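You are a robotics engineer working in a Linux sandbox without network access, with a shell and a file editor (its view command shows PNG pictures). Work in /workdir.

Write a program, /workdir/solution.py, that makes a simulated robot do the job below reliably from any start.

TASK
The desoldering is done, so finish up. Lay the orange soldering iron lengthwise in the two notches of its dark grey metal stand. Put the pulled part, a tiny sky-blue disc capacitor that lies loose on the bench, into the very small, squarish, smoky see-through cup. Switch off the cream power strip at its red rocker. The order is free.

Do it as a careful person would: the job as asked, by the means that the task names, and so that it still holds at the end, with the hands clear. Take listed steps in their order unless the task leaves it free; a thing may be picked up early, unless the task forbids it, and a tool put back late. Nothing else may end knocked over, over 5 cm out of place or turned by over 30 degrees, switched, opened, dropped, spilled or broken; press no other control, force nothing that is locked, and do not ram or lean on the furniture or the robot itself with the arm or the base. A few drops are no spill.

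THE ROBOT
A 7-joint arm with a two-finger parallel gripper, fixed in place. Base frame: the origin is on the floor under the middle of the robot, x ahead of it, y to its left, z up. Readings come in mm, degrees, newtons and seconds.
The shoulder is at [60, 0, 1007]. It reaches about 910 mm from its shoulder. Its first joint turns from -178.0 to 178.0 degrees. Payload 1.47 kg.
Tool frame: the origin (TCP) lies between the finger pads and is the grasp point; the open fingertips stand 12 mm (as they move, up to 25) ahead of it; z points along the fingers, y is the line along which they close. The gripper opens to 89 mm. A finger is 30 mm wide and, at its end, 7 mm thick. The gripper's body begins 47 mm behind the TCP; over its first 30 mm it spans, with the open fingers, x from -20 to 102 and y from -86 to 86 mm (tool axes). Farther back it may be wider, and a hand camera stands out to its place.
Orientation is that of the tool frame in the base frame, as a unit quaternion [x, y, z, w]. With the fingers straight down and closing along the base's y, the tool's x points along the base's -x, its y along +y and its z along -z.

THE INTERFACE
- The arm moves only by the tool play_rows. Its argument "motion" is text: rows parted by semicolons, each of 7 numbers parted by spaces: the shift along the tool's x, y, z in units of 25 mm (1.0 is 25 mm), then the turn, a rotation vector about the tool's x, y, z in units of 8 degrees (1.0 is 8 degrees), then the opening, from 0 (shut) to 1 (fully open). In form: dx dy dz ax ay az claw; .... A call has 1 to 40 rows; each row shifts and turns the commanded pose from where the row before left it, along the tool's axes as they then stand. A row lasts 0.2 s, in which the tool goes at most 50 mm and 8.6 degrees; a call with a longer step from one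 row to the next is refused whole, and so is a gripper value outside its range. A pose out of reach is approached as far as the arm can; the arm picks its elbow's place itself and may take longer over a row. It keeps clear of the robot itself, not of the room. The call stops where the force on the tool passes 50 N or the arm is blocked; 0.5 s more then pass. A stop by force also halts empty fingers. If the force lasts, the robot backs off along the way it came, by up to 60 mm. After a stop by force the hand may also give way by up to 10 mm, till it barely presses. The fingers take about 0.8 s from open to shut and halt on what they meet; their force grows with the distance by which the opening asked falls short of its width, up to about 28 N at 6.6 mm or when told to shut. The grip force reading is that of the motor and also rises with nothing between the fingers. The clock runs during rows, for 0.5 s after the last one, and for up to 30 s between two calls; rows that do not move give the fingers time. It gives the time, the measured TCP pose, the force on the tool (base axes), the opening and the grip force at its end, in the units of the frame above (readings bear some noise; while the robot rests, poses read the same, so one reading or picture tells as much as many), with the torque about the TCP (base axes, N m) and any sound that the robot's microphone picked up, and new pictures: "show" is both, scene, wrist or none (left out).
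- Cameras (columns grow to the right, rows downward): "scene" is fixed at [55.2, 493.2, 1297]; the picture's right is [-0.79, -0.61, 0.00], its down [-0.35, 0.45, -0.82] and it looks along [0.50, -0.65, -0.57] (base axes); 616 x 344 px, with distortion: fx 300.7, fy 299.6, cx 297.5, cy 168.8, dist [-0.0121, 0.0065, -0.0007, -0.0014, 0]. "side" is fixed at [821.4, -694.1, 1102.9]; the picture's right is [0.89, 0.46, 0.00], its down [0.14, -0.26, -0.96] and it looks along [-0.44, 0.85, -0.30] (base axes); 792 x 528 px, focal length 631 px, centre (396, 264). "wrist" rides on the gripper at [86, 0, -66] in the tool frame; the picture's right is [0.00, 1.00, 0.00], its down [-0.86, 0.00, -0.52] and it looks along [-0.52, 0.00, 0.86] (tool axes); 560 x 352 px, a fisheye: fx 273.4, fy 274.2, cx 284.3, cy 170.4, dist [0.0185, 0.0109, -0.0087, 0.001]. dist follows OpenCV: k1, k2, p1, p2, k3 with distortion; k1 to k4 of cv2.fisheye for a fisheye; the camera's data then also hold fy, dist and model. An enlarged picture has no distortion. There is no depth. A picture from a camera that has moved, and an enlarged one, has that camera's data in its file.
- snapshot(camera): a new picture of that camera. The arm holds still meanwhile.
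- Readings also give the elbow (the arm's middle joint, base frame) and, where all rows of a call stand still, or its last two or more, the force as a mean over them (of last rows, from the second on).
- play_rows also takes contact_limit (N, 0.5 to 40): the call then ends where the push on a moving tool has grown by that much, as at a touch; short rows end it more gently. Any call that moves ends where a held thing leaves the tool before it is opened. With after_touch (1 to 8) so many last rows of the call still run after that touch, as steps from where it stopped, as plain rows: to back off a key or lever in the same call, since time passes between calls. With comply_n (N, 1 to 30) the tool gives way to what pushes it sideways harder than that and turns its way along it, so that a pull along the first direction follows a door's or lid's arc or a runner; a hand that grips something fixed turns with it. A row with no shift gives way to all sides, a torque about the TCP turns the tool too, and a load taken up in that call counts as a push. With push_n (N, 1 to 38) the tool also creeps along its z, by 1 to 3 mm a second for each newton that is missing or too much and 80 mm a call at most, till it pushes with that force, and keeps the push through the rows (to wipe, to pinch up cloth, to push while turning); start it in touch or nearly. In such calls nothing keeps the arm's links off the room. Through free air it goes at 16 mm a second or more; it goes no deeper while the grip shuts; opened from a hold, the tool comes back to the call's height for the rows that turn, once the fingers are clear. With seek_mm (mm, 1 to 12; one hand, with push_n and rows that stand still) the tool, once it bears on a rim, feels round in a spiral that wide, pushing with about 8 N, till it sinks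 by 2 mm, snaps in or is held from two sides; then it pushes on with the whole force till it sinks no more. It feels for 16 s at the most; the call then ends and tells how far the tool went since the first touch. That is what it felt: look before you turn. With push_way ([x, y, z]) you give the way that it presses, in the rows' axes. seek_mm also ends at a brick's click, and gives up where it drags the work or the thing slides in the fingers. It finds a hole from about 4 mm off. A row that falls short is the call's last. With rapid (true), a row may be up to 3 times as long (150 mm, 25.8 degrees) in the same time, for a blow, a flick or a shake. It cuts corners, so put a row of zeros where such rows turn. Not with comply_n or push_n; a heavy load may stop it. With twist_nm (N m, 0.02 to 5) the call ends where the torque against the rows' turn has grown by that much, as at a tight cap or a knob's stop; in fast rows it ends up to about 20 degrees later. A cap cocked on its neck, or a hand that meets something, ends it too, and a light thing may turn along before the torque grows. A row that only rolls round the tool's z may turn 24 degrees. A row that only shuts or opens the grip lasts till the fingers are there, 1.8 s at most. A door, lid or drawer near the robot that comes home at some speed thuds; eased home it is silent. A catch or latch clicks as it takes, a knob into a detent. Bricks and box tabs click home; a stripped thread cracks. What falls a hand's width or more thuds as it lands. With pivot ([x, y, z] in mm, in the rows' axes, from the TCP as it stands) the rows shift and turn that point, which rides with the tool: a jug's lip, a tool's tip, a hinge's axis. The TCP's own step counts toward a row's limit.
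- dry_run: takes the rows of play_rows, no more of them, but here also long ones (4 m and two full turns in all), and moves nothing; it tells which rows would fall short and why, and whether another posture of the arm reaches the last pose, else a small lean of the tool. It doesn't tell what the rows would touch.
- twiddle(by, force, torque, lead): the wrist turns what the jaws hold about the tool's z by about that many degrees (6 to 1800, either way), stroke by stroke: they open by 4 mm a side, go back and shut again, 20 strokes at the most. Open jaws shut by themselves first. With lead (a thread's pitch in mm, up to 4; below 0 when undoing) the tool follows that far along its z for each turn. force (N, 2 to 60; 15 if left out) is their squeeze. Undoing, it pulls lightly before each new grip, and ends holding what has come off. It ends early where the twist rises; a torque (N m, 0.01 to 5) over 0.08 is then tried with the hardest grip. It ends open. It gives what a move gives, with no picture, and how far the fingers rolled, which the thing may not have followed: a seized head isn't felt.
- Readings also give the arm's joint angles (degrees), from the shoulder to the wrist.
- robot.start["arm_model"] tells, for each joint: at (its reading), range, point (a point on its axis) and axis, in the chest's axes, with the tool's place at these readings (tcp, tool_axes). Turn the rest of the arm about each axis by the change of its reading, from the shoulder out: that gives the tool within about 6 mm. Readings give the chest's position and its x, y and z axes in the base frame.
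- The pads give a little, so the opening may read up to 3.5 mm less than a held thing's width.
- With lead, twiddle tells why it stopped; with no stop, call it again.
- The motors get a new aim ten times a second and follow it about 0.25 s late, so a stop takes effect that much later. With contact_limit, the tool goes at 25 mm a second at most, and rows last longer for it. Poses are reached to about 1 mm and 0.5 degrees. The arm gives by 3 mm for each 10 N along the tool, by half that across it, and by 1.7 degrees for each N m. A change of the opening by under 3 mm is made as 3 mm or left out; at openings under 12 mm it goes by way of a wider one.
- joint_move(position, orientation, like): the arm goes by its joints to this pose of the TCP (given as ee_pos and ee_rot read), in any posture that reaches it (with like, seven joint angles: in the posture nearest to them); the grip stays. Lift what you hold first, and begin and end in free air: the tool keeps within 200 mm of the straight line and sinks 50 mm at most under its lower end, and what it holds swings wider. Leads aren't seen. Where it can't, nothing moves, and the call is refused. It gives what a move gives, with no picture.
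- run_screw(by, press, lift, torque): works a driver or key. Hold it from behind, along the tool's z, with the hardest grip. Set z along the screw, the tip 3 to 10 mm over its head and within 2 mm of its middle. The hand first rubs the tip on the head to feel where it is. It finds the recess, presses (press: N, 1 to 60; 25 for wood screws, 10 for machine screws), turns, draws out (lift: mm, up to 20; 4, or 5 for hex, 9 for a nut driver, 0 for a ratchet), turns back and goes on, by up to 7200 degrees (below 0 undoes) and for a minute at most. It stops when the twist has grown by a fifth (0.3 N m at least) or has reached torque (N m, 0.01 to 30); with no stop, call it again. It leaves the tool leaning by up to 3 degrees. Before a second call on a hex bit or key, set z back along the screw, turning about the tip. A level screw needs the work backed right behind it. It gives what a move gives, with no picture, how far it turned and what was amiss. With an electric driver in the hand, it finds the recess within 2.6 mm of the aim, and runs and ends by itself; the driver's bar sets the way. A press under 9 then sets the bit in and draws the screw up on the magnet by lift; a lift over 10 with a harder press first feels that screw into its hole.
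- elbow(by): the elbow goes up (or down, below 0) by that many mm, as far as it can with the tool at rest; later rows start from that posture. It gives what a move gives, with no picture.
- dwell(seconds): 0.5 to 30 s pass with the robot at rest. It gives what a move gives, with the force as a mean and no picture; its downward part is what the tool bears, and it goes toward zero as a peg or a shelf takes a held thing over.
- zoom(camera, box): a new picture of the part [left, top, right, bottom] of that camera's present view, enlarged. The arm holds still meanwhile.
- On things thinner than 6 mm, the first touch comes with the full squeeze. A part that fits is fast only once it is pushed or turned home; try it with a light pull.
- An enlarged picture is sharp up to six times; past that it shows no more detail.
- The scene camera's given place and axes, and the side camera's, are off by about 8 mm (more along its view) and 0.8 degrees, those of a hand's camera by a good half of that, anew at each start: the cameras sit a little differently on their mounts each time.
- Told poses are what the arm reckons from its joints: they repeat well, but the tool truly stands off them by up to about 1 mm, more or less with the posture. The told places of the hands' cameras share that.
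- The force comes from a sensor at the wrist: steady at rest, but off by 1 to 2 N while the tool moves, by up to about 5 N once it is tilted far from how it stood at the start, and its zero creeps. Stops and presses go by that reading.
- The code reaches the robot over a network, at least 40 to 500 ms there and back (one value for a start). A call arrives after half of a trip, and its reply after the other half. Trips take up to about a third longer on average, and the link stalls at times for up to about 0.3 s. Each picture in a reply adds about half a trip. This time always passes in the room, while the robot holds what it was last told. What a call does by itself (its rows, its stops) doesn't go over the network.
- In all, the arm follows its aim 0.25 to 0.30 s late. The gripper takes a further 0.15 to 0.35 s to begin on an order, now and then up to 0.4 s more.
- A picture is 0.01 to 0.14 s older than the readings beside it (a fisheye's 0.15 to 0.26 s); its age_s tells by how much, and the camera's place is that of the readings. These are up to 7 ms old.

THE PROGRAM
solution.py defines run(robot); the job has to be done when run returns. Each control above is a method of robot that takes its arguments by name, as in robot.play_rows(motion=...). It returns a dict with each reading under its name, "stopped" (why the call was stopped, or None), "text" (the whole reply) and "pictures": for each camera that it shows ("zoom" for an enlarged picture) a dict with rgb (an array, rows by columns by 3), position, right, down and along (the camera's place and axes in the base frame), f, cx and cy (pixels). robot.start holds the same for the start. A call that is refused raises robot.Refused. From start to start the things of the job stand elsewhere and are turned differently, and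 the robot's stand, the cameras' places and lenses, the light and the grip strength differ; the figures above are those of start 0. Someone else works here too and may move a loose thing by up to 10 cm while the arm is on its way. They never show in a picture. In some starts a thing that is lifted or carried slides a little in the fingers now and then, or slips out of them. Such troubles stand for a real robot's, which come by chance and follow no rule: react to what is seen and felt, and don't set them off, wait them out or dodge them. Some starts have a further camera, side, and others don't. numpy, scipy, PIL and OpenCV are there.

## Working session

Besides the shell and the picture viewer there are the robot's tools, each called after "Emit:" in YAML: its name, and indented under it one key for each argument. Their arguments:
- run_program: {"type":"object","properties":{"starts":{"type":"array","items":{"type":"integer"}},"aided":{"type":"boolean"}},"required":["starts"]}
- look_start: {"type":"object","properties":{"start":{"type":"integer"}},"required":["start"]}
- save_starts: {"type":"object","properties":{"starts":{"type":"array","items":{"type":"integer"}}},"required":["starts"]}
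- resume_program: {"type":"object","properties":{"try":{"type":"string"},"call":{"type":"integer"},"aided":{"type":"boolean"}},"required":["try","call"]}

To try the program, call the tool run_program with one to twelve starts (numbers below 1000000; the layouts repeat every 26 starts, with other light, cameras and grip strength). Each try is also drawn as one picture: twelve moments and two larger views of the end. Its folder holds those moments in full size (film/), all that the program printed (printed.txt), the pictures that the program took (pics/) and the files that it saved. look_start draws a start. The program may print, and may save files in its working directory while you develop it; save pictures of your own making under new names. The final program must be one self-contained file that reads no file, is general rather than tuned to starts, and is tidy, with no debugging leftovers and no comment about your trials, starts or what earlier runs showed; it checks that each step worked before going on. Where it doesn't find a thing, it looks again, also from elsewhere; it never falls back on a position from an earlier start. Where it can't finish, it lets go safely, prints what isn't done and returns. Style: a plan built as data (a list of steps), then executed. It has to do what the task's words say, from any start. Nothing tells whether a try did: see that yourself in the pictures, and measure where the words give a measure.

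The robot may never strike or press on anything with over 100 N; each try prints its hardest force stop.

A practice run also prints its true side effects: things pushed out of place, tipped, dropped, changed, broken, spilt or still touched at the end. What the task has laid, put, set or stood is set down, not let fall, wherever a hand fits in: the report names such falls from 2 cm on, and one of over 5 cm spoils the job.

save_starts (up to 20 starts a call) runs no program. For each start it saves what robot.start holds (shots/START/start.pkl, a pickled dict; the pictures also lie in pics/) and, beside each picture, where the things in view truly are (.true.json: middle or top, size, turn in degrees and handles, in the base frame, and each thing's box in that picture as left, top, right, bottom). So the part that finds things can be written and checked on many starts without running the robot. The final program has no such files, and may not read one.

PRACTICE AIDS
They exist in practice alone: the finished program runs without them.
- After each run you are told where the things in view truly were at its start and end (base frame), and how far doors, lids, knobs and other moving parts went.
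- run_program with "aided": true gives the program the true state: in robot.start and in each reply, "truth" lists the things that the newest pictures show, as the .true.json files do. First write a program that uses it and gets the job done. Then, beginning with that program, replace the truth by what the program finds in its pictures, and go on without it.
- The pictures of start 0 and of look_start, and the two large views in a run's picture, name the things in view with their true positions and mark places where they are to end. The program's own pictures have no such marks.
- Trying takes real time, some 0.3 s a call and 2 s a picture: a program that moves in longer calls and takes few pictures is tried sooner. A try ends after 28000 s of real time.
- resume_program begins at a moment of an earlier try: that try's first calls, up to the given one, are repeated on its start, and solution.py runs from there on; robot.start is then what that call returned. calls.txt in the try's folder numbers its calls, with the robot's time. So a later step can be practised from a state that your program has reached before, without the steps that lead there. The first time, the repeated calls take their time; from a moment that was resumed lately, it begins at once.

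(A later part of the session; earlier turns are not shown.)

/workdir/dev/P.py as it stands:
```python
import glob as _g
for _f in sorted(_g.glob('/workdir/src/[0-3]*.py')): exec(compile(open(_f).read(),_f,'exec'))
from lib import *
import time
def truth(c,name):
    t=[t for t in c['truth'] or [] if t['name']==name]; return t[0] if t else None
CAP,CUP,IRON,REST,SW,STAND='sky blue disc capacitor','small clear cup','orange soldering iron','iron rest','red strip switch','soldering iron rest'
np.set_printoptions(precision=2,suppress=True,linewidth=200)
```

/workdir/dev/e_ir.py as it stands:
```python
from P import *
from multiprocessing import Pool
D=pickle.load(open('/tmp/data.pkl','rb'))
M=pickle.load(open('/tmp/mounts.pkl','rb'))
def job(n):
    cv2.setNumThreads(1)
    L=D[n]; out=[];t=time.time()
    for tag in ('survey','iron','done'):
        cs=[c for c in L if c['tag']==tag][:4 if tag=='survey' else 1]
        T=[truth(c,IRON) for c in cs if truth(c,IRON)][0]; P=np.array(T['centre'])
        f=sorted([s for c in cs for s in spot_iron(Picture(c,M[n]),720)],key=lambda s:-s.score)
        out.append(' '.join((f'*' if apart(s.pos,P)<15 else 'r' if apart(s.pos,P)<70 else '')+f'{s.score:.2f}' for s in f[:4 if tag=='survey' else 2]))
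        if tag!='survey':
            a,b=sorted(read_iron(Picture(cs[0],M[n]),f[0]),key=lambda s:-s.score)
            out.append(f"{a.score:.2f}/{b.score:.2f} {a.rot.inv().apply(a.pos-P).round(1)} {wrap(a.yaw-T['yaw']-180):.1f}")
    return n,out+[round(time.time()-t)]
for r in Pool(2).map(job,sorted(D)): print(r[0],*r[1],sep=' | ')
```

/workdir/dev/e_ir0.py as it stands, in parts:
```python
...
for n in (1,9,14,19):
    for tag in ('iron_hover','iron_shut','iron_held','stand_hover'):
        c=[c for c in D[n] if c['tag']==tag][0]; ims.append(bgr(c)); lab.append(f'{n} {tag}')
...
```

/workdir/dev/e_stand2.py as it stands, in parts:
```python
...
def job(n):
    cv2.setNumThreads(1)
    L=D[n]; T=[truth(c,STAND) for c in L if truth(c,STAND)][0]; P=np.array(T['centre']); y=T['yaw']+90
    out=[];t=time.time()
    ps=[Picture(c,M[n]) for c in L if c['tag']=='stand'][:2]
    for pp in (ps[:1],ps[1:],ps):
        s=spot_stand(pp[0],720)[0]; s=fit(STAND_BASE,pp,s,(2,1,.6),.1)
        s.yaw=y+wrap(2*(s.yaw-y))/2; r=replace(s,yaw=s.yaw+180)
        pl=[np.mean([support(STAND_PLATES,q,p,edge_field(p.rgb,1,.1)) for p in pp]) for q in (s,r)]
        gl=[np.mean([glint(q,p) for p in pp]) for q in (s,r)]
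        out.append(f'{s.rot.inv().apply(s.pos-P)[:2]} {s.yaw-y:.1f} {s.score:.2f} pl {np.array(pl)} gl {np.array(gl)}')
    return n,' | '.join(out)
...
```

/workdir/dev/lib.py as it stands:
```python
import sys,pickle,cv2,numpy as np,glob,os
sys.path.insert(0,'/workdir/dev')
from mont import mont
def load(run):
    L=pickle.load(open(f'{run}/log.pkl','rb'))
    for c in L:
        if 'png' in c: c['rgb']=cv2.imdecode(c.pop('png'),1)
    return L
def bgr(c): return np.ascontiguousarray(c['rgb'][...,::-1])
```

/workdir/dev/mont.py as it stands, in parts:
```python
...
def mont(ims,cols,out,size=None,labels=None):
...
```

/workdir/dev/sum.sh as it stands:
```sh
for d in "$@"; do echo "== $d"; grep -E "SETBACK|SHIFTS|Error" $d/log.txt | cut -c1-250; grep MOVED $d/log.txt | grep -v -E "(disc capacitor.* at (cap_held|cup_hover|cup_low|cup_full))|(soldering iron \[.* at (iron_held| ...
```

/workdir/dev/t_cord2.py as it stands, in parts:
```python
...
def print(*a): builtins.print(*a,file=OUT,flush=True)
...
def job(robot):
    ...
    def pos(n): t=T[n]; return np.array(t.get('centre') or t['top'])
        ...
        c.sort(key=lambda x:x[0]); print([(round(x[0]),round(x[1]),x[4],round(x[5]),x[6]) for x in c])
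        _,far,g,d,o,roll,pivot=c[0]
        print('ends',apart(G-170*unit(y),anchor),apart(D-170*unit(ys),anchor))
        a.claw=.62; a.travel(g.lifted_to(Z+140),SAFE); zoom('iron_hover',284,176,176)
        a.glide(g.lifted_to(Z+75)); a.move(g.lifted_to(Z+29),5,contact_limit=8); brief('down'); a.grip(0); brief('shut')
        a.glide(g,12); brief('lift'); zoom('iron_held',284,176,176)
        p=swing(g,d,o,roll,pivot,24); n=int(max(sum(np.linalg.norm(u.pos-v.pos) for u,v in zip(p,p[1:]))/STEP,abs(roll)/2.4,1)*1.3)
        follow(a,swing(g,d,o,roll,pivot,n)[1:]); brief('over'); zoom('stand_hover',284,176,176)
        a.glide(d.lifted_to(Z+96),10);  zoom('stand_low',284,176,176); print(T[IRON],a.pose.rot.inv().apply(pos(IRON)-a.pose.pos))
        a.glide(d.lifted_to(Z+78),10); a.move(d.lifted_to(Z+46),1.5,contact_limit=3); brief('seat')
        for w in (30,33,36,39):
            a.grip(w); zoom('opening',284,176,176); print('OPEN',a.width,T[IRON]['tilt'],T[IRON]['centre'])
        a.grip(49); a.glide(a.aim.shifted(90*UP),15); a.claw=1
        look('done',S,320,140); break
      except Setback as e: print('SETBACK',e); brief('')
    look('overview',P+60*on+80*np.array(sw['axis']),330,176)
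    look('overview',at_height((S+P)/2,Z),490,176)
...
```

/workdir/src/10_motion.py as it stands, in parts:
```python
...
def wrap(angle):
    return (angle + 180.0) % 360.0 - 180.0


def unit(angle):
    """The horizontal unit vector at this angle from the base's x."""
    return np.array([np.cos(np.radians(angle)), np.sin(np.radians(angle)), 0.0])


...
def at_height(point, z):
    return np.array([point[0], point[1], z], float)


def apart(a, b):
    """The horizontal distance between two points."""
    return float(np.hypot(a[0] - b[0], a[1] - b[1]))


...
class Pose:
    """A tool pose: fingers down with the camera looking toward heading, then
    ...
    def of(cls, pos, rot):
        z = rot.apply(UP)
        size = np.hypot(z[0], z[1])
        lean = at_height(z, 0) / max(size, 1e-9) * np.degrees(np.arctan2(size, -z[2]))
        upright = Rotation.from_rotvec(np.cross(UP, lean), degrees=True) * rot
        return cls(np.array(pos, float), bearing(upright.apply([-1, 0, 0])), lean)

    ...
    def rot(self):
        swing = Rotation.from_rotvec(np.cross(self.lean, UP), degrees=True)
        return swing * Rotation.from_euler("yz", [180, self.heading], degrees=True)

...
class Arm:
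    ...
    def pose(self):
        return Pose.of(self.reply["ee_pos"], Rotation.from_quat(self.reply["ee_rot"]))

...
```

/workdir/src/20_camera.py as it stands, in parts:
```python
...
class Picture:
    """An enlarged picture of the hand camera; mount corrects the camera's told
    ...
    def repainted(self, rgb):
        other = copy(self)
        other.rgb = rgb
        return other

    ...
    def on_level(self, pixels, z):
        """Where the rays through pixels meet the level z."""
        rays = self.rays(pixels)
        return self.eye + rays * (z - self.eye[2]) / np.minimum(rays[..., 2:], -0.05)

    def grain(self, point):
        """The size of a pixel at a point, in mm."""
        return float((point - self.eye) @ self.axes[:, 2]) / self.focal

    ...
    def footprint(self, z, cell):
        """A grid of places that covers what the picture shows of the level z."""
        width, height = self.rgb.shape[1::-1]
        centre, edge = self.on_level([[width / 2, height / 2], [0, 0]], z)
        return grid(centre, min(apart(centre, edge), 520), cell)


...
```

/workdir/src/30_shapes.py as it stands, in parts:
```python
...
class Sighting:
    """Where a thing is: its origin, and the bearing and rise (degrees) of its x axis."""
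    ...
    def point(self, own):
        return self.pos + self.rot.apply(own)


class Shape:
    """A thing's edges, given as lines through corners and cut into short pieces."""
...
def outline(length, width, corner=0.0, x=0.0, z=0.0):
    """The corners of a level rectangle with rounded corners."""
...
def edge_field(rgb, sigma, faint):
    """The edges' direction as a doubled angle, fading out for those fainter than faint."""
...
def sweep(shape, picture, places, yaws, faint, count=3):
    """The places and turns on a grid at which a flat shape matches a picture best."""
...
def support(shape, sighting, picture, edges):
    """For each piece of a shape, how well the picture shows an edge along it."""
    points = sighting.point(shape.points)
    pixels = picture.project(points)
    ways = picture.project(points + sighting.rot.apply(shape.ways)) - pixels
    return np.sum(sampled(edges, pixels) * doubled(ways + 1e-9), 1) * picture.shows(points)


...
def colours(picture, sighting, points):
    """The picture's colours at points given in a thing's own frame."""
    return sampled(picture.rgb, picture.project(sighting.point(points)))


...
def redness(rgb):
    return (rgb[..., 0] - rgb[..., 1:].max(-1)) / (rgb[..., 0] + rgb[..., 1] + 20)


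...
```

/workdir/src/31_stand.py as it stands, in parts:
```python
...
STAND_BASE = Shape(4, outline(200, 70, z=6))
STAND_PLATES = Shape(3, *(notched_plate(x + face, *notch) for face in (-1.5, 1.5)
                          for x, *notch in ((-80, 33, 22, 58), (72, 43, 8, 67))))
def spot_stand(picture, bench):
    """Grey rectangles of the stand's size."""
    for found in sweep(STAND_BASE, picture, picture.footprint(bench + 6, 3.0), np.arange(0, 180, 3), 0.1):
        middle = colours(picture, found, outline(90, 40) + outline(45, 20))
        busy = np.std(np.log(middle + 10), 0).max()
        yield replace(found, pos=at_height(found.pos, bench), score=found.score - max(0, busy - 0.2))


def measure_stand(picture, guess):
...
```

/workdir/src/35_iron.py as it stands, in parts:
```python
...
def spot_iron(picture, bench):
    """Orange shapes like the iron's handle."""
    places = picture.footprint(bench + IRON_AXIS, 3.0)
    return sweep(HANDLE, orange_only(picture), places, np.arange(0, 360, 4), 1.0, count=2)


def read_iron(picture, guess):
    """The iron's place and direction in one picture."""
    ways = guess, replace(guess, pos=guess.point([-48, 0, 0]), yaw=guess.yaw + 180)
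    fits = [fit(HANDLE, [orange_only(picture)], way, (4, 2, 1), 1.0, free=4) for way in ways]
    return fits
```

```bash
cd /workdir/dev && sed -i 's/^        T=\[truth(c,IRON) for c in cs if truth(c,IRON)\]\[0\];/        if not any(truth(c,IRON) for c in cs): continue\n&/' e_ir.py && python3 e_ir.py
```

```text
1 | *0.63 *0.61 r0.56 r0.44 | *0.74 r0.58 | 0.68/0.52 [ 0.4  0.4 -2.1] 0.3 | *0.69 r0.51 | 0.78/0.54 [ 0.7 -0.1 -4.9] 0.1 | 11
2 | *0.73 r0.60 *0.59 r0.51 | *0.76 r0.63 | 0.71/0.49 [-1.8  0.4 -1.9] -0.1 | *0.61 r0.52 | 0.58/0.43 [-0.5 -0.8 -2.4] 1.9 | 10
4 | *0.58 *0.55 r0.51 *0.47 | *0.80 r0.60 | 0.68/0.49 [-0.6  1.1 -4.4] -0.1 | *0.69 r0.59 | 0.80/0.54 [ 0.2  0.2 -7.6] -0.2 | 10
6 | *0.69 r0.57 *0.49 *0.46 | *0.77 r0.59 | 0.62/0.45 [-0.6 -0.9 -2.7] 0.7 | *0.68 r0.57 | 0.70/0.50 [-1.   0.7 -2.2] 0.6 | 11
7 | *0.65 *0.54 r0.53 r0.50 | *0.79 r0.62 | 0.66/0.47 [ 0.2  3.2 -7.1] 0.3 | *0.70 r0.59 | 0.78/0.54 [ -3.4   2.1 -10. ] -0.4 | 11
8 | *0.64 r0.56 *0.55 r0.42 | *0.77 r0.63 | 0.62/0.47 [-0.6 -0.1 -2.4] 0.2 | *0.68 r0.59 | 0.74/0.51 [-0.1  0.1 -5.1] -0.7 | 11
9 | *0.64 *0.54 r0.49 r0.48 | *0.77 r0.65 | 0.69/0.49 [ 0.1  0.3 -0.4] 0.5 | *0.67 r0.58 | 0.81/0.53 [ 0.1  0.2 -4.8] 0.0 | 11
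10 | *0.63 r0.53 *0.40 r0.35 | *0.73 r0.56 | 0.56/0.44 [-1.3  0.7 -2.1] -0.8 | *0.69 r0.59 | 0.76/0.38 [-0.1 -0.3 -2.3] -0.4 | 10
11 | *0.57 r0.52 *0.47 r0.42 | *0.77 r0.61 | 0.61/0.47 [ 0.5 -0.2 -5.4] 0.9 | *0.69 r0.59 | 0.78/0.54 [-0.3 -0.3 -5.4] 0.2 | 10
12 | *0.50 r0.42 0.34 *0.32 | *0.72 r0.59 | 0.61/0.45 [ 0.1 -3.4  7. ] -0.7 | *0.67 r0.58 | 0.74/0.36 [-2.8  1.1  3.3] -0.1 | 11
13 | *0.57 r0.53 *0.52 r0.39 | *0.75 r0.58 | 0.70/0.49 [-1.5 -1.3 -0. ] 0.3 | *0.68 r0.60 | 0.81/0.53 [ 1.  -1.3 -2.9] 0.2 | 10
14 | *0.56 *0.53 r0.50 r0.41 | *0.72 r0.57 | 0.61/0.46 [0.2 0.1 1.6] 0.1 | *0.67 r0.53 | 0.79/0.35 [-0.2 -0.1 -1.6] 0.2 | 10
15 | *0.52 r0.48 *0.48 r0.40 | *0.77 r0.60 | 0.67/0.48 [-1.1 -0.4  0.2] 0.2 | *0.66 r0.59 | 0.81/0.36 [-1.3  0.7 -2.4] -0.2 | 10
16 | *0.72 *0.66 r0.57 r0.56 | *0.77 r0.61 | 0.71/0.50 [-0.5  0.7  1.2] -0.3 | *0.68 r0.59 | 0.79/0.36 [-1.8  0.9  0.4] -0.4 | 10
17 | *0.70 r0.57 *0.54 r0.44 | *0.77 r0.63 | 0.70/0.49 [ 1.4 -0.4  0.5] 0.0 | *0.69 r0.60 | 0.79/0.36 [ 0.7 -0.7 -1. ] -0.3 | 10
18 | *0.68 r0.56 *0.55 r0.41 | *0.77 r0.60 | 0.71/0.50 [-2.5 -0.7 -3.6] 0.7 | *0.68 r0.59 | 0.79/0.54 [ 0.3  1.6 -6.3] 0.6 | 10
19 | *0.76 r0.56 0.37 0.34 | *0.79 r0.60 | 0.78/0.53 [-0.1  0.1 -3.3] 0.2 | *0.70 r0.59 | 0.80/0.36 [-0.2 -2.1 -4. ] 0.4 | 10
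20 | *0.55 *0.54 r0.50 r0.43 | *0.77 r0.60 | 0.66/0.47 [ 2.1  0.7 -7. ] 0.5 | *0.68 r0.58 | 0.77/0.53 [ 0.3  0.6 -8.3] 0.2 | 10
21 | *0.63 r0.53 *0.40 0.32 | *0.73 r0.58 | 0.54/0.43 [-0.2 -1.3 -3.9] 1.4 | *0.69 r0.60 | 0.79/0.54 [-0.5 -0.6 -3.8] -0.2 | 9
22 | *0.63 r0.53 *0.53 *0.47 | *0.74 r0.57 | 0.58/0.46 [-0.2  0.7 -3.3] 1.3 | *0.68 r0.57 | 0.78/0.53 [ 0.  -0.3 -5.3] -0.1 | 9
23 | *0.62 r0.51 *0.48 r0.41 | *0.77 r0.58 | 0.60/0.47 [0.2 0.7 0.6] 0.5 | *0.69 r0.60 | 0.79/0.55 [ 0.6  0.7 -2.5] 0.2 | 10
24 | *0.60 *0.52 r0.52 *0.47 | *0.75 r0.64 | 0.68/0.49 [-0.3  0.6 -0.9] -0.0 | *0.67 r0.57 | 0.78/0.54 [ 0.4  0.7 -3.1] 0.2 | 10
25 | *0.60 *0.57 r0.54 r0.45 | *0.75 r0.60 | 0.64/0.49 [-1.2 -0.8  3.1] 0.2 | *0.65 r0.54 | 0.78/0.54 [-1.7 -1.1  0.6] -0.1 | 9
26 | *0.57 *0.55 r0.47 r0.44 | *0.73 r0.50 | 0.56/0.50 [ 0.8 -1.5 -4.6] 2.1 | *0.67 r0.59 | 0.79/0.51 [-0.9 -1.9 -6.8] 0.5 | 9
29 | *0.66 *0.59 r0.53 r0.51 | *0.79 r0.60 | 0.63/0.47 [-0.1  1.4 -0.6] 0.9 | 8
31 | *0.59 *0.54 r0.48 r0.42 | *0.75 r0.56 | 0.56/0.47 [-0.7 -0.4 -3.7] 1.7 | *0.63 r0.53 | 0.59/0.44 [-1.  -0.6 -4.4] 2.1 | 9
```

```bash
cd /workdir/dev && sed -i 's/(4, 2, 1), 1.0, free=4)/(4, 2, 1, 1), 12.0, free=4)/; s/np.arange(0, 360, 4), 1.0, count=2/np.arange(0, 360, 4), 4.0, count=1/' ../src/35_iron.py && python3 e_ir.py
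```

```text
1 | *0.37 *0.34 0.15 0.03 | *0.48 | 0.21/0.17 [ 0.5 -0.1 -4.6] 1.5 | *0.46 | 0.29/0.13 [ 0.7 -0.  -5.5] -0.2 | 9
2 | *0.47 *0.34 0.19 r0.18 | *0.51 | 0.23/0.17 [-1.8 -0.  -4. ] 0.9 | *0.36 | 0.23/0.15 [-0.3  0.4 -2.4] -1.9 | 9
4 | *0.33 *0.32 *0.32 0.18 | *0.54 | 0.21/0.17 [-0.6  0.3 -6.7] 0.8 | *0.46 | 0.30/0.19 [ 0.2  0.2 -7.9] -0.3 | 9
6 | *0.41 *0.31 *0.28 0.15 | *0.51 | 0.20/0.16 [-0.6 -1.4 -5.6] 2.0 | *0.43 | 0.26/0.17 [-0.9  0.3 -3.6] 1.6 | 9
7 | *0.38 *0.33 *0.33 0.19 | *0.54 | 0.21/0.16 [ 0.4  2.6 -9.4] 1.3 | *0.47 | 0.30/0.19 [ -3.2   2.1 -11. ] -0.9 | 9
8 | *0.38 *0.32 0.18 0.00 | *0.51 | 0.20/0.16 [-0.7  1.4 -6.4] -0.7 | *0.44 | 0.26/0.18 [-0.1 -0.2 -6.1] 0.3 | 9
9 | *0.36 *0.33 *0.31 0.17 | *0.51 | 0.21/0.17 [ 0.  -0.3 -2.5] 1.5 | *0.44 | 0.31/0.19 [ 0.2  0.2 -4.5] -0.0 | 9
10 | *0.36 *0.24 0.20 0.15 | *0.45 | 0.17/0.14 [-1.  -3.  -2.9] 0.6 | *0.44 | 0.28/0.13 [ 0.  -0.2 -3.1] -0.7 | 9
11 | *0.34 *0.28 0.17 0.11 | *0.50 | 0.19/0.16 [ 0.6 -1.3 -6.3] 0.5 | *0.46 | 0.29/0.13 [-0.2 -0.3 -6. ] 0.5 | 9
12 | *0.29 0.23 0.14 0.00 | *0.46 | 0.20/0.16 [ 0.2 -1.4  3.3] -1.1 | *0.43 | 0.27/0.13 [-2.6  1.   1.9] 0.7 | 9
13 | *0.34 *0.32 0.15 0.00 | *0.49 | 0.22/0.17 [-1.4 -1.9 -2.3] 1.3 | *0.45 | 0.31/0.18 [ 1.1 -1.3 -2.7] 0.2 | 9
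14 | *0.32 *0.31 0.18 0.02 | *0.46 | 0.19/0.16 [ 0.3 -1.7 -1.7] 0.7 | *0.43 | 0.29/0.13 [-0.1 -0.1 -2. ] -0.1 | 9
15 | r0.31 *0.29 0.19 0.00 | *0.50 | 0.21/0.17 [-0.9 -1.4 -2.4] 1.1 | *0.44 | 0.31/0.13 [-1.2  0.7 -2.5] -0.1 | 9
16 | *0.45 *0.42 *0.31 0.17 | *0.51 | 0.23/0.17 [-0.6  0.1 -1.6] 0.6 | *0.45 | 0.30/0.13 [-1.7  0.9 -0.5] -0.6 | 9
17 | *0.44 *0.33 0.18 0.01 | *0.51 | 0.22/0.17 [ 1.4 -1.  -1.9] 1.1 | *0.46 | 0.30/0.13 [ 0.8 -0.6 -1.8] -0.3 | 9
18 | *0.43 *0.32 r0.17 0.01 | *0.52 | 0.22/0.17 [-2.5 -1.4 -6.2] 1.6 | *0.45 | 0.30/0.19 [ 0.4  1.6 -6.9] 0.3 | 9
19 | *0.49 0.25 0.14 0.13 | *0.53 | 0.26/0.18 [ 0.   0.1 -3.8] 0.4 | *0.47 | 0.31/0.13 [-0.2 -2.1 -4.2] 0.5 | 8
20 | *0.33 *0.32 0.19 0.02 | *0.51 | 0.20/0.17 [ 2.  -0.2 -9.3] 1.6 | *0.45 | 0.28/0.19 [ 0.4  0.6 -9.4] 0.6 | 8
21 | *0.37 *0.26 0.19 0.17 | *0.47 | 0.19/0.15 [-0.1 -2.9 -6.2] 0.7 | *0.46 | 0.29/0.13 [-0.5 -0.5 -4.5] -0.4 | 8
22 | *0.37 *0.32 *0.26 0.18 | *0.47 | 0.19/0.14 [-0.2 -0.4 -5.3] 1.2 | *0.45 | 0.29/0.18 [ 0.1 -0.3 -5.9] 0.1 | 8
23 | *0.34 *0.33 *0.22 0.00 | *0.50 | 0.20/0.16 [ 0.3 -1.3 -3.5] 0.9 | *0.46 | 0.30/0.13 [ 0.6  0.6 -3.2] 0.5 | 8
24 | *0.33 *0.32 *0.31 0.13 | *0.49 | 0.21/0.17 [-0.3  1.9 -4.1] -0.7 | *0.44 | 0.29/0.13 [ 0.4  0.7 -3.8] -0.2 | 8
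25 | *0.34 *0.33 *0.17 0.16 | *0.49 | 0.20/0.16 [-1.  -2.6 -0.1] 0.4 | *0.41 | 0.29/0.13 [-1.6 -1.1  0.1] -0.3 | 8
26 | *0.35 *0.29 *0.16 0.00 | *0.45 | 0.18/0.15 [ 0.8 -3.4 -6.1] 0.6 | *0.44 | 0.29/0.18 [-0.8 -1.8 -7.1] 0.4 | 8
29 | *0.37 *0.34 *0.19 0.17 | *0.52 | 0.20/0.16 [-0.  -0.4 -4.2] 1.3 | 7
31 | *0.33 *0.31 0.13 0.00 | *0.47 | 0.18/0.15 [-0.5 -2.1 -4.8] 0.5 | *0.37 | 0.22/0.16 [-0.9 -0.8 -3.6] 2.4 | 7
```

```bash
cd /workdir/dev && cat > ../src/35_iron.py <<'E'

# ---------------------------------------------------------------- the iron
# Its origin lies on its axis, halfway along its whole length; x points to the tip.

IRON_AXIS, IRON_SEATED = 15.5, 48.0
HANDLE_MIDDLE, HANDLE_LENGTH = -24.0, 161.0
HANDLE_PROFILE = [(-104, 14), (-10, 14.5), (15, 12), (33, 17), (42, 13), (52, 20)]
HANDLE = Shape(2, *([(x, side * y, 0) for x, y in HANDLE_PROFILE] for side in (-1, 1)),
               [(-106, -12, 0), (-106, 12, 0)], [(58, -18, 0), (58, 18, 0)])


def is_orange(rgb):
    return redness(rgb) > 0.25


def spot_iron(picture, bench):
    """Orange shapes like the iron's handle."""
    orange = picture.repainted(np.dstack([is_orange(picture.rgb) * np.float32(200)] * 3))
    return sweep(HANDLE, orange, picture.footprint(bench + IRON_AXIS, 3.0), np.arange(0, 360, 5), 2.0, count=1)


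def read_iron(picture, guess):
    """Centre a guess on the orange pixels round it, with the flange ahead."""
    places = picture.on_level(np.argwhere(is_orange(picture.rgb))[:, ::-1], guess.pos[2])
    middle = Sighting(guess.point([HANDLE_MIDDLE, 0, 0]), guess.yaw)
    for _ in range(4):
        x, y, _ = middle.rot.inv().apply(places - middle.pos).T
        near = (np.abs(x) < 0.65 * HANDLE_LENGTH) & (np.abs(y) < 26)
        x, y = x[near], y[near]
        if len(x) * picture.grain(middle.pos) ** 2 < 2500:
            return None
        slope, offset = np.polyfit(x, y, 1)
        ends = np.percentile(x, [0.3, 99.7])
        middle = Sighting(middle.point([ends.mean(), offset, 0]), middle.yaw + np.degrees(slope))
    back, front = (np.std(y[np.abs(x - end) < 9]) for end in ends)
    yaw = middle.yaw + 180 * (back > front)
    if not 0.85 < np.ptp(ends) / HANDLE_LENGTH < 1.3 or max(back, front) < 1.12 * min(back, front):
        return None
    return Sighting(middle.pos - HANDLE_MIDDLE * unit(yaw), yaw,score=(np.ptp(ends),front/back))

E
python3 - <<'E'
s=open('/workdir/dev/e_ir.py').read()
s=s.replace("a,b=sorted(read_iron(Picture(cs[0],M[n]),f[0]),key=lambda s:-s.score)","a=read_iron(Picture(cs[0],M[n]),replace(f[0],pos=at_height(f[0].pos,P[2])))").replace("{a.score:.2f}/{b.score:.2f}","{np.array(a.score)}")
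open('/workdir/dev/e_ir.py','w').write(s)
E
python3 e_ir.py
```

```text
1 | *0.61 *0.56 0.21 0.03 | *0.70 | [161.46   1.43] [0.1 0.3 0. ] 0.3 | *0.62 | [161.61   1.35] [ 0.4 -0.1  0. ] 0.1 | 3
2 | *0.65 *0.50 0.26 *0.22 | *0.70 | [161.81   1.42] [-2.2  0.4  0. ] -0.1 | *0.58 | [163.65   1.35] [-0.8 -0.3  0. ] 0.1 | 3
4 | *0.49 *0.49 *0.39 0.26 | *0.66 | [160.63   1.39] [-0.6  1.1  0. ] -0.1 | *0.65 | [160.07   1.34] [-0.1  0.2  0. ] -0.2 | 3
6 | *0.60 *0.45 *0.38 0.20 | *0.67 | [161.1    1.49] [-0.7 -0.8  0. ] 0.7 | *0.62 | [162.77   1.36] [-1.5  0.7  0. ] 0.3 | 3
7 | *0.58 *0.49 *0.41 0.26 | *0.67 | [159.52   1.38] [0.4 3.3 0. ] 0.3 | *0.65 | [158.69   1.33] [-3.4  2.   0. ] -0.4 | 3
8 | *0.59 *0.51 0.27 0.00 | *0.67 | [161.14   1.39] [-1.1 -0.1  0. ] 0.2 | *0.62 | [160.9    1.33] [-0.4  0.1  0. ] -0.4 | 3
9 | *0.54 *0.51 *0.37 0.26 | *0.70 | [162.52   1.43] [-0.4  0.3  0. ] 0.5 | *0.61 | [162.07   1.51] [-0.3  0.2  0. ] 0.0 | 3
10 | *0.53 *0.40 0.28 0.20 | *0.64 | [162.95   1.41] [-1.4 -0.5  0. ] 0.2 | *0.64 | [162.68   1.33] [-0.6 -0.3  0. ] -0.3 | 3
11 | *0.54 *0.41 0.25 0.11 | *0.68 | [160.49   1.39] [0.6 0.2 0. ] -0.6 | *0.62 | [161.31   1.34] [-0.8 -0.2  0. ] 0.1 | 3
12 | *0.44 0.30 0.20 0.00 | *0.65 | [166.07   1.44] [-0.8 -3.3  0. ] -0.7 | *0.62 | [165.88   1.35] [-3.6  1.3  0. ] -0.2 | 3
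13 | *0.56 *0.43 0.22 0.00 | *0.69 | [162.82   1.44] [-1.9 -1.3  0. ] 0.4 | *0.64 | [163.27   1.5 ] [ 0.4 -1.3  0. ] 0.3 | 3
14 | *0.56 *0.50 0.25 0.01 | *0.70 | [163.13   1.42] [-0.2  0.1  0. ] 0.2 | *0.61 | [163.18   1.39] [-0.8 -0.1  0. ] 0.1 | 3
15 | *0.53 *0.46 0.26 0.00 | *0.70 | [162.88   1.43] [-1.4 -0.3  0. ] 0.2 | *0.63 | [163.29   1.38] [-1.8  0.7  0. ] -0.3 | 3
16 | *0.62 *0.55 *0.43 0.25 | *0.68 | [163.04   1.38] [-1.3  0.7  0. ] -0.3 | *0.61 | [164.23   1.36] [-2.8  0.9  0. ] -0.5 | 3
17 | *0.62 *0.44 0.24 0.01 | *0.69 | [162.86   1.43] [ 0.9 -0.4  0. ] 0.0 | *0.64 | [163.59   1.36] [ 0.  -0.6  0. ] -0.3 | 3
18 | *0.62 *0.46 r0.25 0.00 | *0.70 | [160.78   1.41] [-2.6 -0.8  0. ] 0.6 | *0.63 | [160.68   1.39] [0.1 1.6 0. ] 0.8 | 3
19 | *0.67 0.34 0.20 0.20 | *0.70 | [161.47   1.43] [-0.2  0.1  0. ] 0.2 | *0.63 | [162.32   1.35] [-0.7 -2.   0. ] 0.3 | 3
20 | *0.53 *0.48 0.27 0.02 | *0.69 | [159.24   1.41] [2.  0.6 0. ] 0.6 | *0.64 | [159.41   1.34] [0.1 0.7 0. ] 0.1 | 3
21 | *0.57 *0.33 0.27 0.26 | *0.67 | [161.75   1.45] [-0.3 -0.5  0. ] 0.2 | *0.65 | [161.95   1.36] [-1.  -0.5  0. ] -0.1 | 3
22 | *0.59 *0.44 *0.44 0.26 | *0.67 | [161.56   1.4 ] [-0.4  1.3  0. ] 0.4 | *0.64 | [161.4    1.47] [-0.3 -0.2  0. ] -0.1 | 3
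23 | *0.54 *0.39 *0.36 0.00 | *0.69 | [162.54   1.42] [-0.   0.7  0. ] 0.6 | *0.64 | [162.71   1.35] [0.  0.7 0. ] 0.1 | 3
24 | *0.57 *0.49 *0.38 0.20 | *0.70 | [162.12   1.4 ] [-0.8  0.6  0. ] -0.0 | *0.64 | [162.44   1.35] [-0.3  0.7  0. ] 0.1 | 3
25 | *0.56 *0.55 0.21 *0.21 | *0.68 | [163.95   1.44] [-1.8 -0.8  0. ] 0.2 | *0.62 | [164.67   1.36] [-2.5 -1.2  0. ] -0.1 | 3
26 | *0.50 *0.41 *0.28 0.00 | *0.64 | [161.2    1.26] [ 0.8 -0.4  0. ] -0.1 | *0.62 | [160.43   1.49] [-1.  -1.8  0. ] 0.3 | 3
29 | *0.53 *0.53 0.25 *0.21 | *0.68 | [162.09   1.43] [-0.3  1.4  0. ] 0.9 | 2
31 | *0.55 *0.43 *0.25 0.00 | *0.67 | [162.03   1.41] [-0.5  0.4  0. ] 0.3 | *0.58 | [162.88   1.37] [-1.  -0.1  0. ] 0.3 | 3
```

```bash
cd /workdir/dev && cat > e_held.py <<'E'
from P import *
D=pickle.load(open('/tmp/data.pkl','rb'))
M=pickle.load(open('/tmp/mounts.pkl','rb'))
def held_ends(picture,pose):
    pixels=np.argwhere(is_orange(picture.rgb))[:,::-1]
    own=pose.rot.inv().apply(picture.on_level(pixels,pose.pos[2]-13.5)-pose.pos)
    x=own[np.abs(own[:,1])<16,0]
    return np.percentile(x,[0.1,99.9])
R=[(n,c) for n in D for c in D[n] if c['tag']=='stand_hover']
for r in sorted(glob.glob('../runs/01[678]*')):
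    n=int(r.split('start')[1])
    R+=[(n,c) for c in load(r) if c['tag'] in('stand_low','iron_held')]
O=[]
for n,c in R:
    p=Picture(c,M.get(n,np.zeros(6))); po=Pose.of(c['tcp'],Rotation.from_quat(c['quat'])); T=truth(c,IRON)
    if not T: continue
    o=po.rot.inv().apply(np.array(T['centre'])-po.pos); f=np.sign(po.rot.inv().apply(unit(T['yaw']+180))[0])
    e=held_ends(p,po); O.append((f,n,c['tag'],o.round(1),(e-o[0]).round(1),T['tilt'],c['width']))
for o in sorted(O,key=lambda o:o[0]): print(*o)
for r in sorted(glob.glob('../runs/01[345678]*')):
    n=int(r.split('start')[1])
    for c in load(r):
        if c['tag']=='done':
            p=Picture(c,M.get(n,np.zeros(6))); T=truth(c,IRON); f=spot_iron(p,720)[0]; a=read_iron(p,replace(f,pos=at_height(f.pos,768)))
            s=max(spot_stand(p,720),key=lambda s:s.score); b=fit(STAND_BASE,[p],s,(3,1.2,.6),.1)
            print(r[8:],T['tilt'],T['centre'][2],round(f.score,2),a and (np.round(a.score,2),a.rot.inv().apply(a.pos-T['centre']).round(1)),round(s.score,2),round(b.score,2),measure_stand(p,s) is not None)
E
python3 e_held.py
```

```text
-1.0 2 stand_hover [-19.5  -0.3   1.7] [-189.6  104.4] 51 32.0
-1.0 15 stand_hover [-19.4  -0.3  16.3] [-104.6  105. ] 3 27.3
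-1.0 16 stand_hover [-19.    0.4  16.5] [-99.2 106.3] 3 27.2
-1.0 7 stand_hover [-17.8  -0.2  18.6] [-91.3 103. ] 1 27.3
-1.0 9 stand_hover [-18.3  -0.   16.9] [-96.2 104.2] 3 27.2
-1.0 19 stand_hover [-20.3   0.9  16.3] [-99.2 104.1] 3 27.4
-1.0 23 stand_hover [-20.1  -0.3  17.2] [-95.9 103.9] 3 27.1
-1.0 24 stand_hover [-20.8   0.2  16.5] [-131.1  104.4] 2 27.3
-1.0 26 stand_hover [-20.1   0.   16.9] [-88.5 105.1] 2 27.2
-1.0 31 stand_hover [-19.2   0.4  16.2] [-103.2  103. ] 2 27.3
-1.0 18 iron_held [-17.5   0.1  11.9] [-142.7  102.9] 3 26.7
-1.0 18 stand_low [-16.8  -0.2  11.1] [-136.   102.3] 2 26.7
-1.0 34 iron_held [-19.2   1.4  12.2] [-154.1  109.7] 3 27.1
-1.0 34 stand_low [-8.7 -0.3 14.3] [-158.3  108.1] 1 26.4
-1.0 44 iron_held [-19.7   1.2  12.9] [-97.5 104.1] 3 27.3
-1.0 44 stand_low [-20.2  -0.   12.8] [-98.3 104.7] 3 27.3
-1.0 8 iron_held [-20.4  -0.   12.9] [-115.1  103.9] 3 27.2
-1.0 8 stand_low [-20.    0.1  13.2] [-103.7  103.3] 3 27.2
-1.0 31 iron_held [-20.4  -0.1  11.9] [-120.   103.8] 2 27.3
-1.0 31 stand_low [-17.6  -0.3  12.5] [-120.8  103.2] 3 26.7
-1.0 18 iron_held [-17.9   1.   12.1] [-143.5  102.8] 3 26.7
-1.0 18 stand_low [-17.2   0.6  11.9] [-140.6  102.6] 3 26.7
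-1.0 34 iron_held [-20.5   0.6  23.8] [-160.   109.6] 2 27.1
-1.0 34 stand_low [-17.1   0.4  26.3] [-61.  109.1] 1 27.1
-1.0 8 iron_held [-20.4  -0.1  12.5] [-115.6  104. ] 3 27.2
-1.0 8 stand_low [-20.7  -0.3  13.1] [-101.6  104.1] 2 27.2
1.0 1 stand_hover [19.3  0.7 16.1] [-188.5   55.3] 3 27.2
1.0 10 stand_hover [20.8  1.  13.6] [-196.7   54.6] 1 27.4
1.0 11 stand_hover [17.4 -0.5 18.7] [-102.9   53.7] 4 27.2
1.0 12 stand_hover [20.3 -0.4 16. ] [-130.1   55.2] 2 27.2
1.0 13 stand_hover [18.6 -1.1 17.5] [-109.3   55.7] 3 27.2
1.0 14 stand_hover [18.4  0.2 16.4] [-185.7   56.7] 3 27.2
1.0 4 stand_hover [20.4  0.5 15.3] [-113.4   54.6] 1 27.1
1.0 6 stand_hover [20.2  0.1 15.8] [-114.8   53.7] 3 27.4
1.0 8 stand_hover [19.8 -0.4 16.4] [-151.3   55.2] 3 27.2
1.0 17 stand_hover [19.4  0.5 18. ] [-113.6   56.7] 2 27.2
1.0 18 stand_hover [18.2  0.2 16.6] [-108.1   54.4] 3 27.1
1.0 20 stand_hover [20.8 -0.1 16.5] [-102.6   54.8] 3 27.2
1.0 21 stand_hover [20.4 -0.7 15.6] [-171.1   55. ] 6 28.5
1.0 22 stand_hover [15.1  0.7 15.4] [-128.7   55.3] 1 26.9
1.0 25 stand_hover [19.9  0.4 17.2] [-117.1   56.8] 3 27.2
1.0 18 iron_held [19.8 -0.9 13.1] [-177.2   54.3] 3 27.1
1.0 18 stand_low [19.   0.2 12.7] [-115.6   54. ] 3 27.1
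1.0 44 iron_held [21.1 -1.3 11.7] [-143.2   56. ] 3 27.3
1.0 44 stand_low [21.8  0.1 11.6] [-139.4   54.4] 3 27.3
1.0 8 iron_held [20.2 -0.  13.5] [-156.    54.7] 3 27.2
1.0 8 stand_low [20.   0.  13.5] [-153.1   54.2] 3 27.2
013_start16 1 768.0 0.6 (array([164.14,   1.35]), array([-2.9,  0.5,  0. ])) 0.46 0.45 False
013_start18 3 768.0 0.62 (array([160.94,   1.39]), array([-0.2,  1.8,  0. ])) 0.46 0.42 False
013_start20 2 768.0 0.64 (array([158.98,   1.33]), array([-1.2,  0.7,  0. ])) 0.45 0.46 False
013_start21 3 768.0 0.64 (array([161.94,   1.35]), array([-1.4, -1. ,  0. ])) 0.51 0.3 False
013_start31 4 768.0 0.63 (array([162.36,   1.33]), array([-0.8, -0.5,  0. ])) 0.49 0.81 True
013_start8 4 769.0 0.64 (array([160.89,   1.33]), array([-0.5, -0.8, -1. ])) 0.58 0.45 False
014_start16 3 768.0 0.61 (array([163.87,   1.37]), array([-1.6,  1.3,  0. ])) 0.46 0.47 False
014_start18 4 768.0 0.62 (array([160.18,   1.4 ]), array([-0.2,  1.6,  0. ])) 0.46 0.43 False
014_start21 24 769.0 0.59 (array([162.97,   1.35]), array([-2. , -0.8, -1. ])) 0.44 0.37 False
014_start31 31 770.0 0.55 (array([164.02,   1.36]), array([-2.6, -1.1, -2. ])) 0.46 0.42 False
014_start8 1 768.0 0.61 (array([161.08,   1.33]), array([-0.8,  0.5,  0. ])) 0.57 0.45 False
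015_start10 3 768.0 0.63 (array([162.88,   1.33]), array([-1.1, -1.2,  0. ])) 0.46 0.39 False
015_start18 4 768.0 0.61 (array([160.41,   1.39]), array([-0.7,  1.7,  0. ])) 0.48 0.42 False
015_start34 9 769.0 0.62 (array([164.27,   1.37]), array([-2.9, -7.8, -1. ])) 0.62 0.46 False
015_start44 3 768.0 0.63 (array([159.08,   1.39]), array([ 1.2, -3.7,  0. ])) 0.48 0.43 False
015_start8 6 768.0 0.63 (array([160.79,   1.33]), array([-0.4,  1. ,  0. ])) 0.58 0.48 False
016_start18 90 768.0 0.61 (array([161.96,   1.41]), array([-0.5,  1. ,  0. ])) 0.46 0.41 False
016_start34 90 768.0 0.64 (array([165.03,   1.36]), array([-2.3, -8.4,  0. ])) 0.58 0.41 False
016_start44 15 769.0 0.62 (array([159.69,   1.41]), array([ 1. , -4.2, -1. ])) 0.48 0.71 False
016_start8 90 768.0 0.64 (array([162.1 ,   1.36]), array([-0.1,  0.2,  0. ])) 0.56 0.47 False
017_start18 3 768.0 0.63 (array([160.35,   1.4 ]), array([-0.2,  1.7,  0. ])) 0.48 0.43 False
017_start31 17 772.0 0.6 (array([163.17,   1.4 ]), array([-0.8, -0.1, -4. ])) 0.46 0.42 False
017_start44 3 768.0 0.63 (array([159.1,   1.4]), array([ 1. , -4.2,  0. ])) 0.49 0.46 False
017_start8 2 769.0 0.64 (array([161.31,   1.3 ]), array([-1.1,  0.3, -1. ])) 0.57 0.4 False
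018_start18 13 768.0 0.6 (array([161.01,   1.4 ]), array([-0.1,  1.8,  0. ])) 0.49 0.39 False
018_start34 90 768.0 0.65 (array([165.  ,   1.38]), array([-2.6, -7.5,  0. ])) 0.59 0.41 False
018_start8 90 768.0 0.64 (array([161.79,   1.35]), array([0., 0., 0.])) 0.61 0.82 True
```

```bash
cd /workdir/dev && python3 - <<'E'
s=open('/workdir/src/31_stand.py').read()
s=s.replace('''        middle = colours(picture, found, outline(90, 40) + outline(45, 20))
        busy = np.std(np.log(middle + 10), 0).max()
''','''        middle = colours(picture, found, [(x, y, 0) for x in range(-45, 46, 9) for y in (-26, -13, 0, 13, 26)])
        plain = middle[~is_orange(middle)]
        busy = np.std(np.log(plain + 10), 0).max() if len(plain) > 10 else 1.0
''').replace("max(0, busy - 0.2)","0.5 * max(0, busy - 0.25)")
open('/workdir/src/31_stand.py','w').write(s)
E
cat > e_stand3.py <<'E'
from P import *
from multiprocessing import Pool
D=pickle.load(open('/tmp/data.pkl','rb'))
M=pickle.load(open('/tmp/mounts.pkl','rb'))
def job(n):
    cv2.setNumThreads(1)
    L=D[n]; T=[truth(c,STAND) for c in L if truth(c,STAND)][0]; P=np.array(T['centre']); y=T['yaw']+90
    out=[];ims=[]
    f=sorted([s for c in L if c['tag']=='survey' for s in spot_stand(Picture(c,M[n]),720)],key=lambda s:-s.score)
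    out.append(' '.join(('*' if apart(s.pos,P)<15 and abs(wrap(2*(s.yaw-y)))<12 else '')+f'{s.score:.2f}' for s in f[:4]))
    for tag in ('stand_beside','done'):
        cs=[c for c in L if c['tag']==tag]
        if not cs: continue
        p=Picture(cs[0],M[n]); ims.append(bgr(cs[0]))
        f=sorted(spot_stand(p,720),key=lambda s:-s.score)
        out.append(' '.join(('*' if apart(s.pos,P)<15 and abs(wrap(2*(s.yaw-y)))<12 else '')+f'{s.score:.2f}' for s in f[:2]))
        s=fit(STAND_BASE,[p],Sighting(at_height(P+[1,1,0],720),y),(3,1.2,.6),.1); r=replace(s,yaw=s.yaw+180)
        e=edge_field(p.rgb,1,.1)
        pl=[np.mean(support(STAND_PLATES,q,p,e)) for q in (s,r,replace(s,pos=s.point([20,0,0])))]
        out.append(f'{s.rot.inv().apply(s.pos-P)[:2]} {s.yaw-y:.1f} {s.score:.2f} pl {np.array(pl)}')
    return n,' | '.join(out),ims
R=Pool(2).map(job,sorted(D))
for r in R: print(*r[:2])
mont([r[2][0] for r in R if r[2]][:12],4,'m.png',(400,400),[r[0] for r in R])
E
python3 e_stand3.py
```

```text
1 *0.85 *0.80 *0.70 0.60 | *0.81 0.21 | [-0.23  0.93] 0.1 0.84 pl [ 0.58 -0.03 -0.03] | *0.70 0.54 | [0.67 0.67] -0.0 0.82 pl [ 0.38 -0.03 -0.11]
2 *0.84 *0.82 0.58 0.53 | *0.78 0.52 | [-0.06  0.88] -0.0 0.78 pl [ 0.63  0.13 -0.06] | *0.72 0.62 | [ 0.69 -0.14] -0.0 0.80 pl [ 0.39  0.   -0.07]
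4 *0.84 *0.64 0.56 *0.54 | *0.75 0.31 | [-1.19  1.09] -0.1 0.71 pl [ 0.55  0.04 -0.07] | *0.63 0.40 | [1.14 0.8 ] -0.3 0.71 pl [ 0.27  0.01 -0.01]
6 *0.84 0.60 0.59 0.59 | *0.77 0.45 | [-2.77 -0.47] -0.5 0.83 pl [ 0.54  0.08 -0.02] | *0.66 0.44 | [-1.15  0.47] -0.2 0.77 pl [ 0.25 -0.02 -0.02]
7 *0.71 0.52 0.51 0.48 | *0.74 0.32 | [-2.52  0.99] 0.6 0.63 pl [0.36 0.2  0.05] | *0.62 0.47 | [-0.92  1.72] 0.7 0.68 pl [ 0.3  -0.   -0.13]
8 *0.85 *0.84 0.63 0.60 | *0.84 0.58 | [ 0.49 -0.01] -0.2 0.86 pl [ 0.61  0.03 -0.03] | *0.71 0.57 | [ 0.49 -0.27] 0.5 0.81 pl [ 0.37 -0.01 -0.14]
9 *0.61 0.59 *0.59 0.55 | *0.70 0.31 | [-0.98  0.55] -0.3 0.78 pl [0.52 0.13 0.01] | *0.62 0.55 | [-0.69 -0.22] -0.0 0.78 pl [ 0.41  0.04 -0.09]
10 *0.69 *0.67 0.57 0.56 | *0.76 0.30 | [-1.18  0.65] -0.3 0.79 pl [ 0.63  0.03 -0.08] | *0.68 0.46 | [ 0.49 -0.96] -0.2 0.81 pl [ 0.43  0.04 -0.11]
11 *0.86 *0.65 0.55 0.52 | *0.80 0.27 | [-1.22  0.52] 0.6 0.84 pl [0.63 0.02 0.01] | *0.71 0.46 | [0.23 0.46] 0.4 0.81 pl [ 0.36  0.03 -0.04]
12 *0.85 *0.82 *0.71 0.60 | *0.76 0.25 | [ 1.39 -4.32] -0.5 0.79 pl [ 0.39 -0.08 -0.09] | *0.68 0.42 | [-1.66  2.75] -0.3 0.76 pl [ 0.38 -0.02 -0.18]
13 *0.86 *0.74 0.61 0.53 | *0.58 0.29 | [ 1.5 -0.5] 0.0 0.73 pl [ 0.7   0.02 -0.01] | *0.65 0.46 | [ 1.69 -1.49] 0.5 0.77 pl [ 0.41 -0.02 -0.06]
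14 *0.68 *0.67 0.60 0.56 | *0.74 0.22 | [-0.39  0.67] -0.4 0.78 pl [0.58 0.06 0.01] | *0.64 0.45 | [0.91 0.81] -0.4 0.78 pl [ 0.43  0.02 -0.11]
15 *0.82 *0.77 *0.75 0.57 | *0.79 0.61 | [-0.    2.03] 0.2 0.81 pl [0.57 0.14 0.  ] | *0.65 0.41 | [-0.48  1.18] -0.5 0.80 pl [ 0.42 -0.03 -0.16]
16 *0.86 *0.82 0.62 0.60 | *0.72 0.31 | [ 0.26 -0.76] -1.0 0.77 pl [0.54 0.21 0.  ] | *0.70 0.52 | [-0.72  1.11] -0.0 0.80 pl [ 0.4   0.01 -0.13]
17 *0.87 0.64 *0.63 0.62 | *0.81 0.31 | [-1.17 -2.58] 0.3 0.84 pl [0.47 0.02 0.02] | *0.72 0.55 | [ 0.99 -0.2 ] 0.0 0.82 pl [ 0.41 -0.01 -0.13]
18 *0.81 *0.79 *0.65 0.64 | *0.76 0.48 | [3.36 0.37] 0.9 0.68 pl [ 0.39 -0.06 -0.  ] | *0.68 0.47 | [0.63 0.42] 1.0 0.74 pl [ 0.31  0.02 -0.11]
19 *0.85 *0.80 0.63 *0.56 | *0.75 0.45 | [ 0.88 -1.76] 0.3 0.77 pl [0.7  0.13 0.  ] | *0.64 0.44 | [ 1.04 -1.08] -0.1 0.82 pl [ 0.41  0.02 -0.08]
20 *0.84 *0.83 0.62 *0.56 | *0.84 0.45 | [-2.45  0.48] -0.1 0.81 pl [ 0.61  0.09 -0.01] | *0.69 0.52 | [ 1.13 -0.36] 0.3 0.71 pl [ 0.36  0.04 -0.06]
21 *0.90 *0.62 0.50 0.50 | *0.80 0.19 | [-1.28 -0.02] 0.6 0.82 pl [0.61 0.1  0.13] | *0.68 0.53 | [ 0.08 -0.36] -0.1 0.77 pl [ 0.34 -0.03 -0.11]
22 *0.88 *0.62 0.57 0.55 | *0.79 0.23 | [-0.69 -0.2 ] 0.4 0.82 pl [0.62 0.05 0.09] | *0.68 0.48 | [0.21 0.  ] -0.2 0.79 pl [ 0.37  0.03 -0.02]
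23 *0.82 *0.77 0.56 0.51 | *0.78 0.40 | [1.97 0.78] -0.2 0.81 pl [0.6  0.12 0.01] | *0.69 0.44 | [1.01 0.22] -0.4 0.80 pl [ 0.4  -0.02 -0.14]
24 *0.75 0.68 0.59 0.57 | *0.70 0.59 | [0.81 0.01] -0.8 0.74 pl [0.62 0.13 0.03] | *0.57 0.44 | [ 0.47 -0.5 ] 0.2 0.73 pl [ 0.42 -0.03 -0.12]
25 *0.87 *0.84 0.63 0.63 | *0.79 0.28 | [2.97 0.5 ] -0.3 0.81 pl [ 0.5  -0.02 -0.08] | *0.72 0.50 | [-0.74 -1.16] -0.1 0.79 pl [ 0.42  0.04 -0.09]
26 *0.67 0.58 0.48 0.48 | *0.67 0.31 | [-0.66 -2.25] -0.0 0.75 pl [ 0.5  -0.05 -0.09] | *0.55 0.45 | [-1.5  -3.33] -0.0 0.71 pl [ 0.28 -0.04 -0.1 ]
29 *0.89 0.57 0.49 0.48
31 *0.87 *0.81 0.63 0.55 | *0.73 0.37 | [ 2.23 -1.65] -0.4 0.75 pl [0.56 0.06 0.02] | *0.67 0.50 | [-0.35 -0.85] -0.2 0.80 pl [ 0.36  0.01 -0.07]
```

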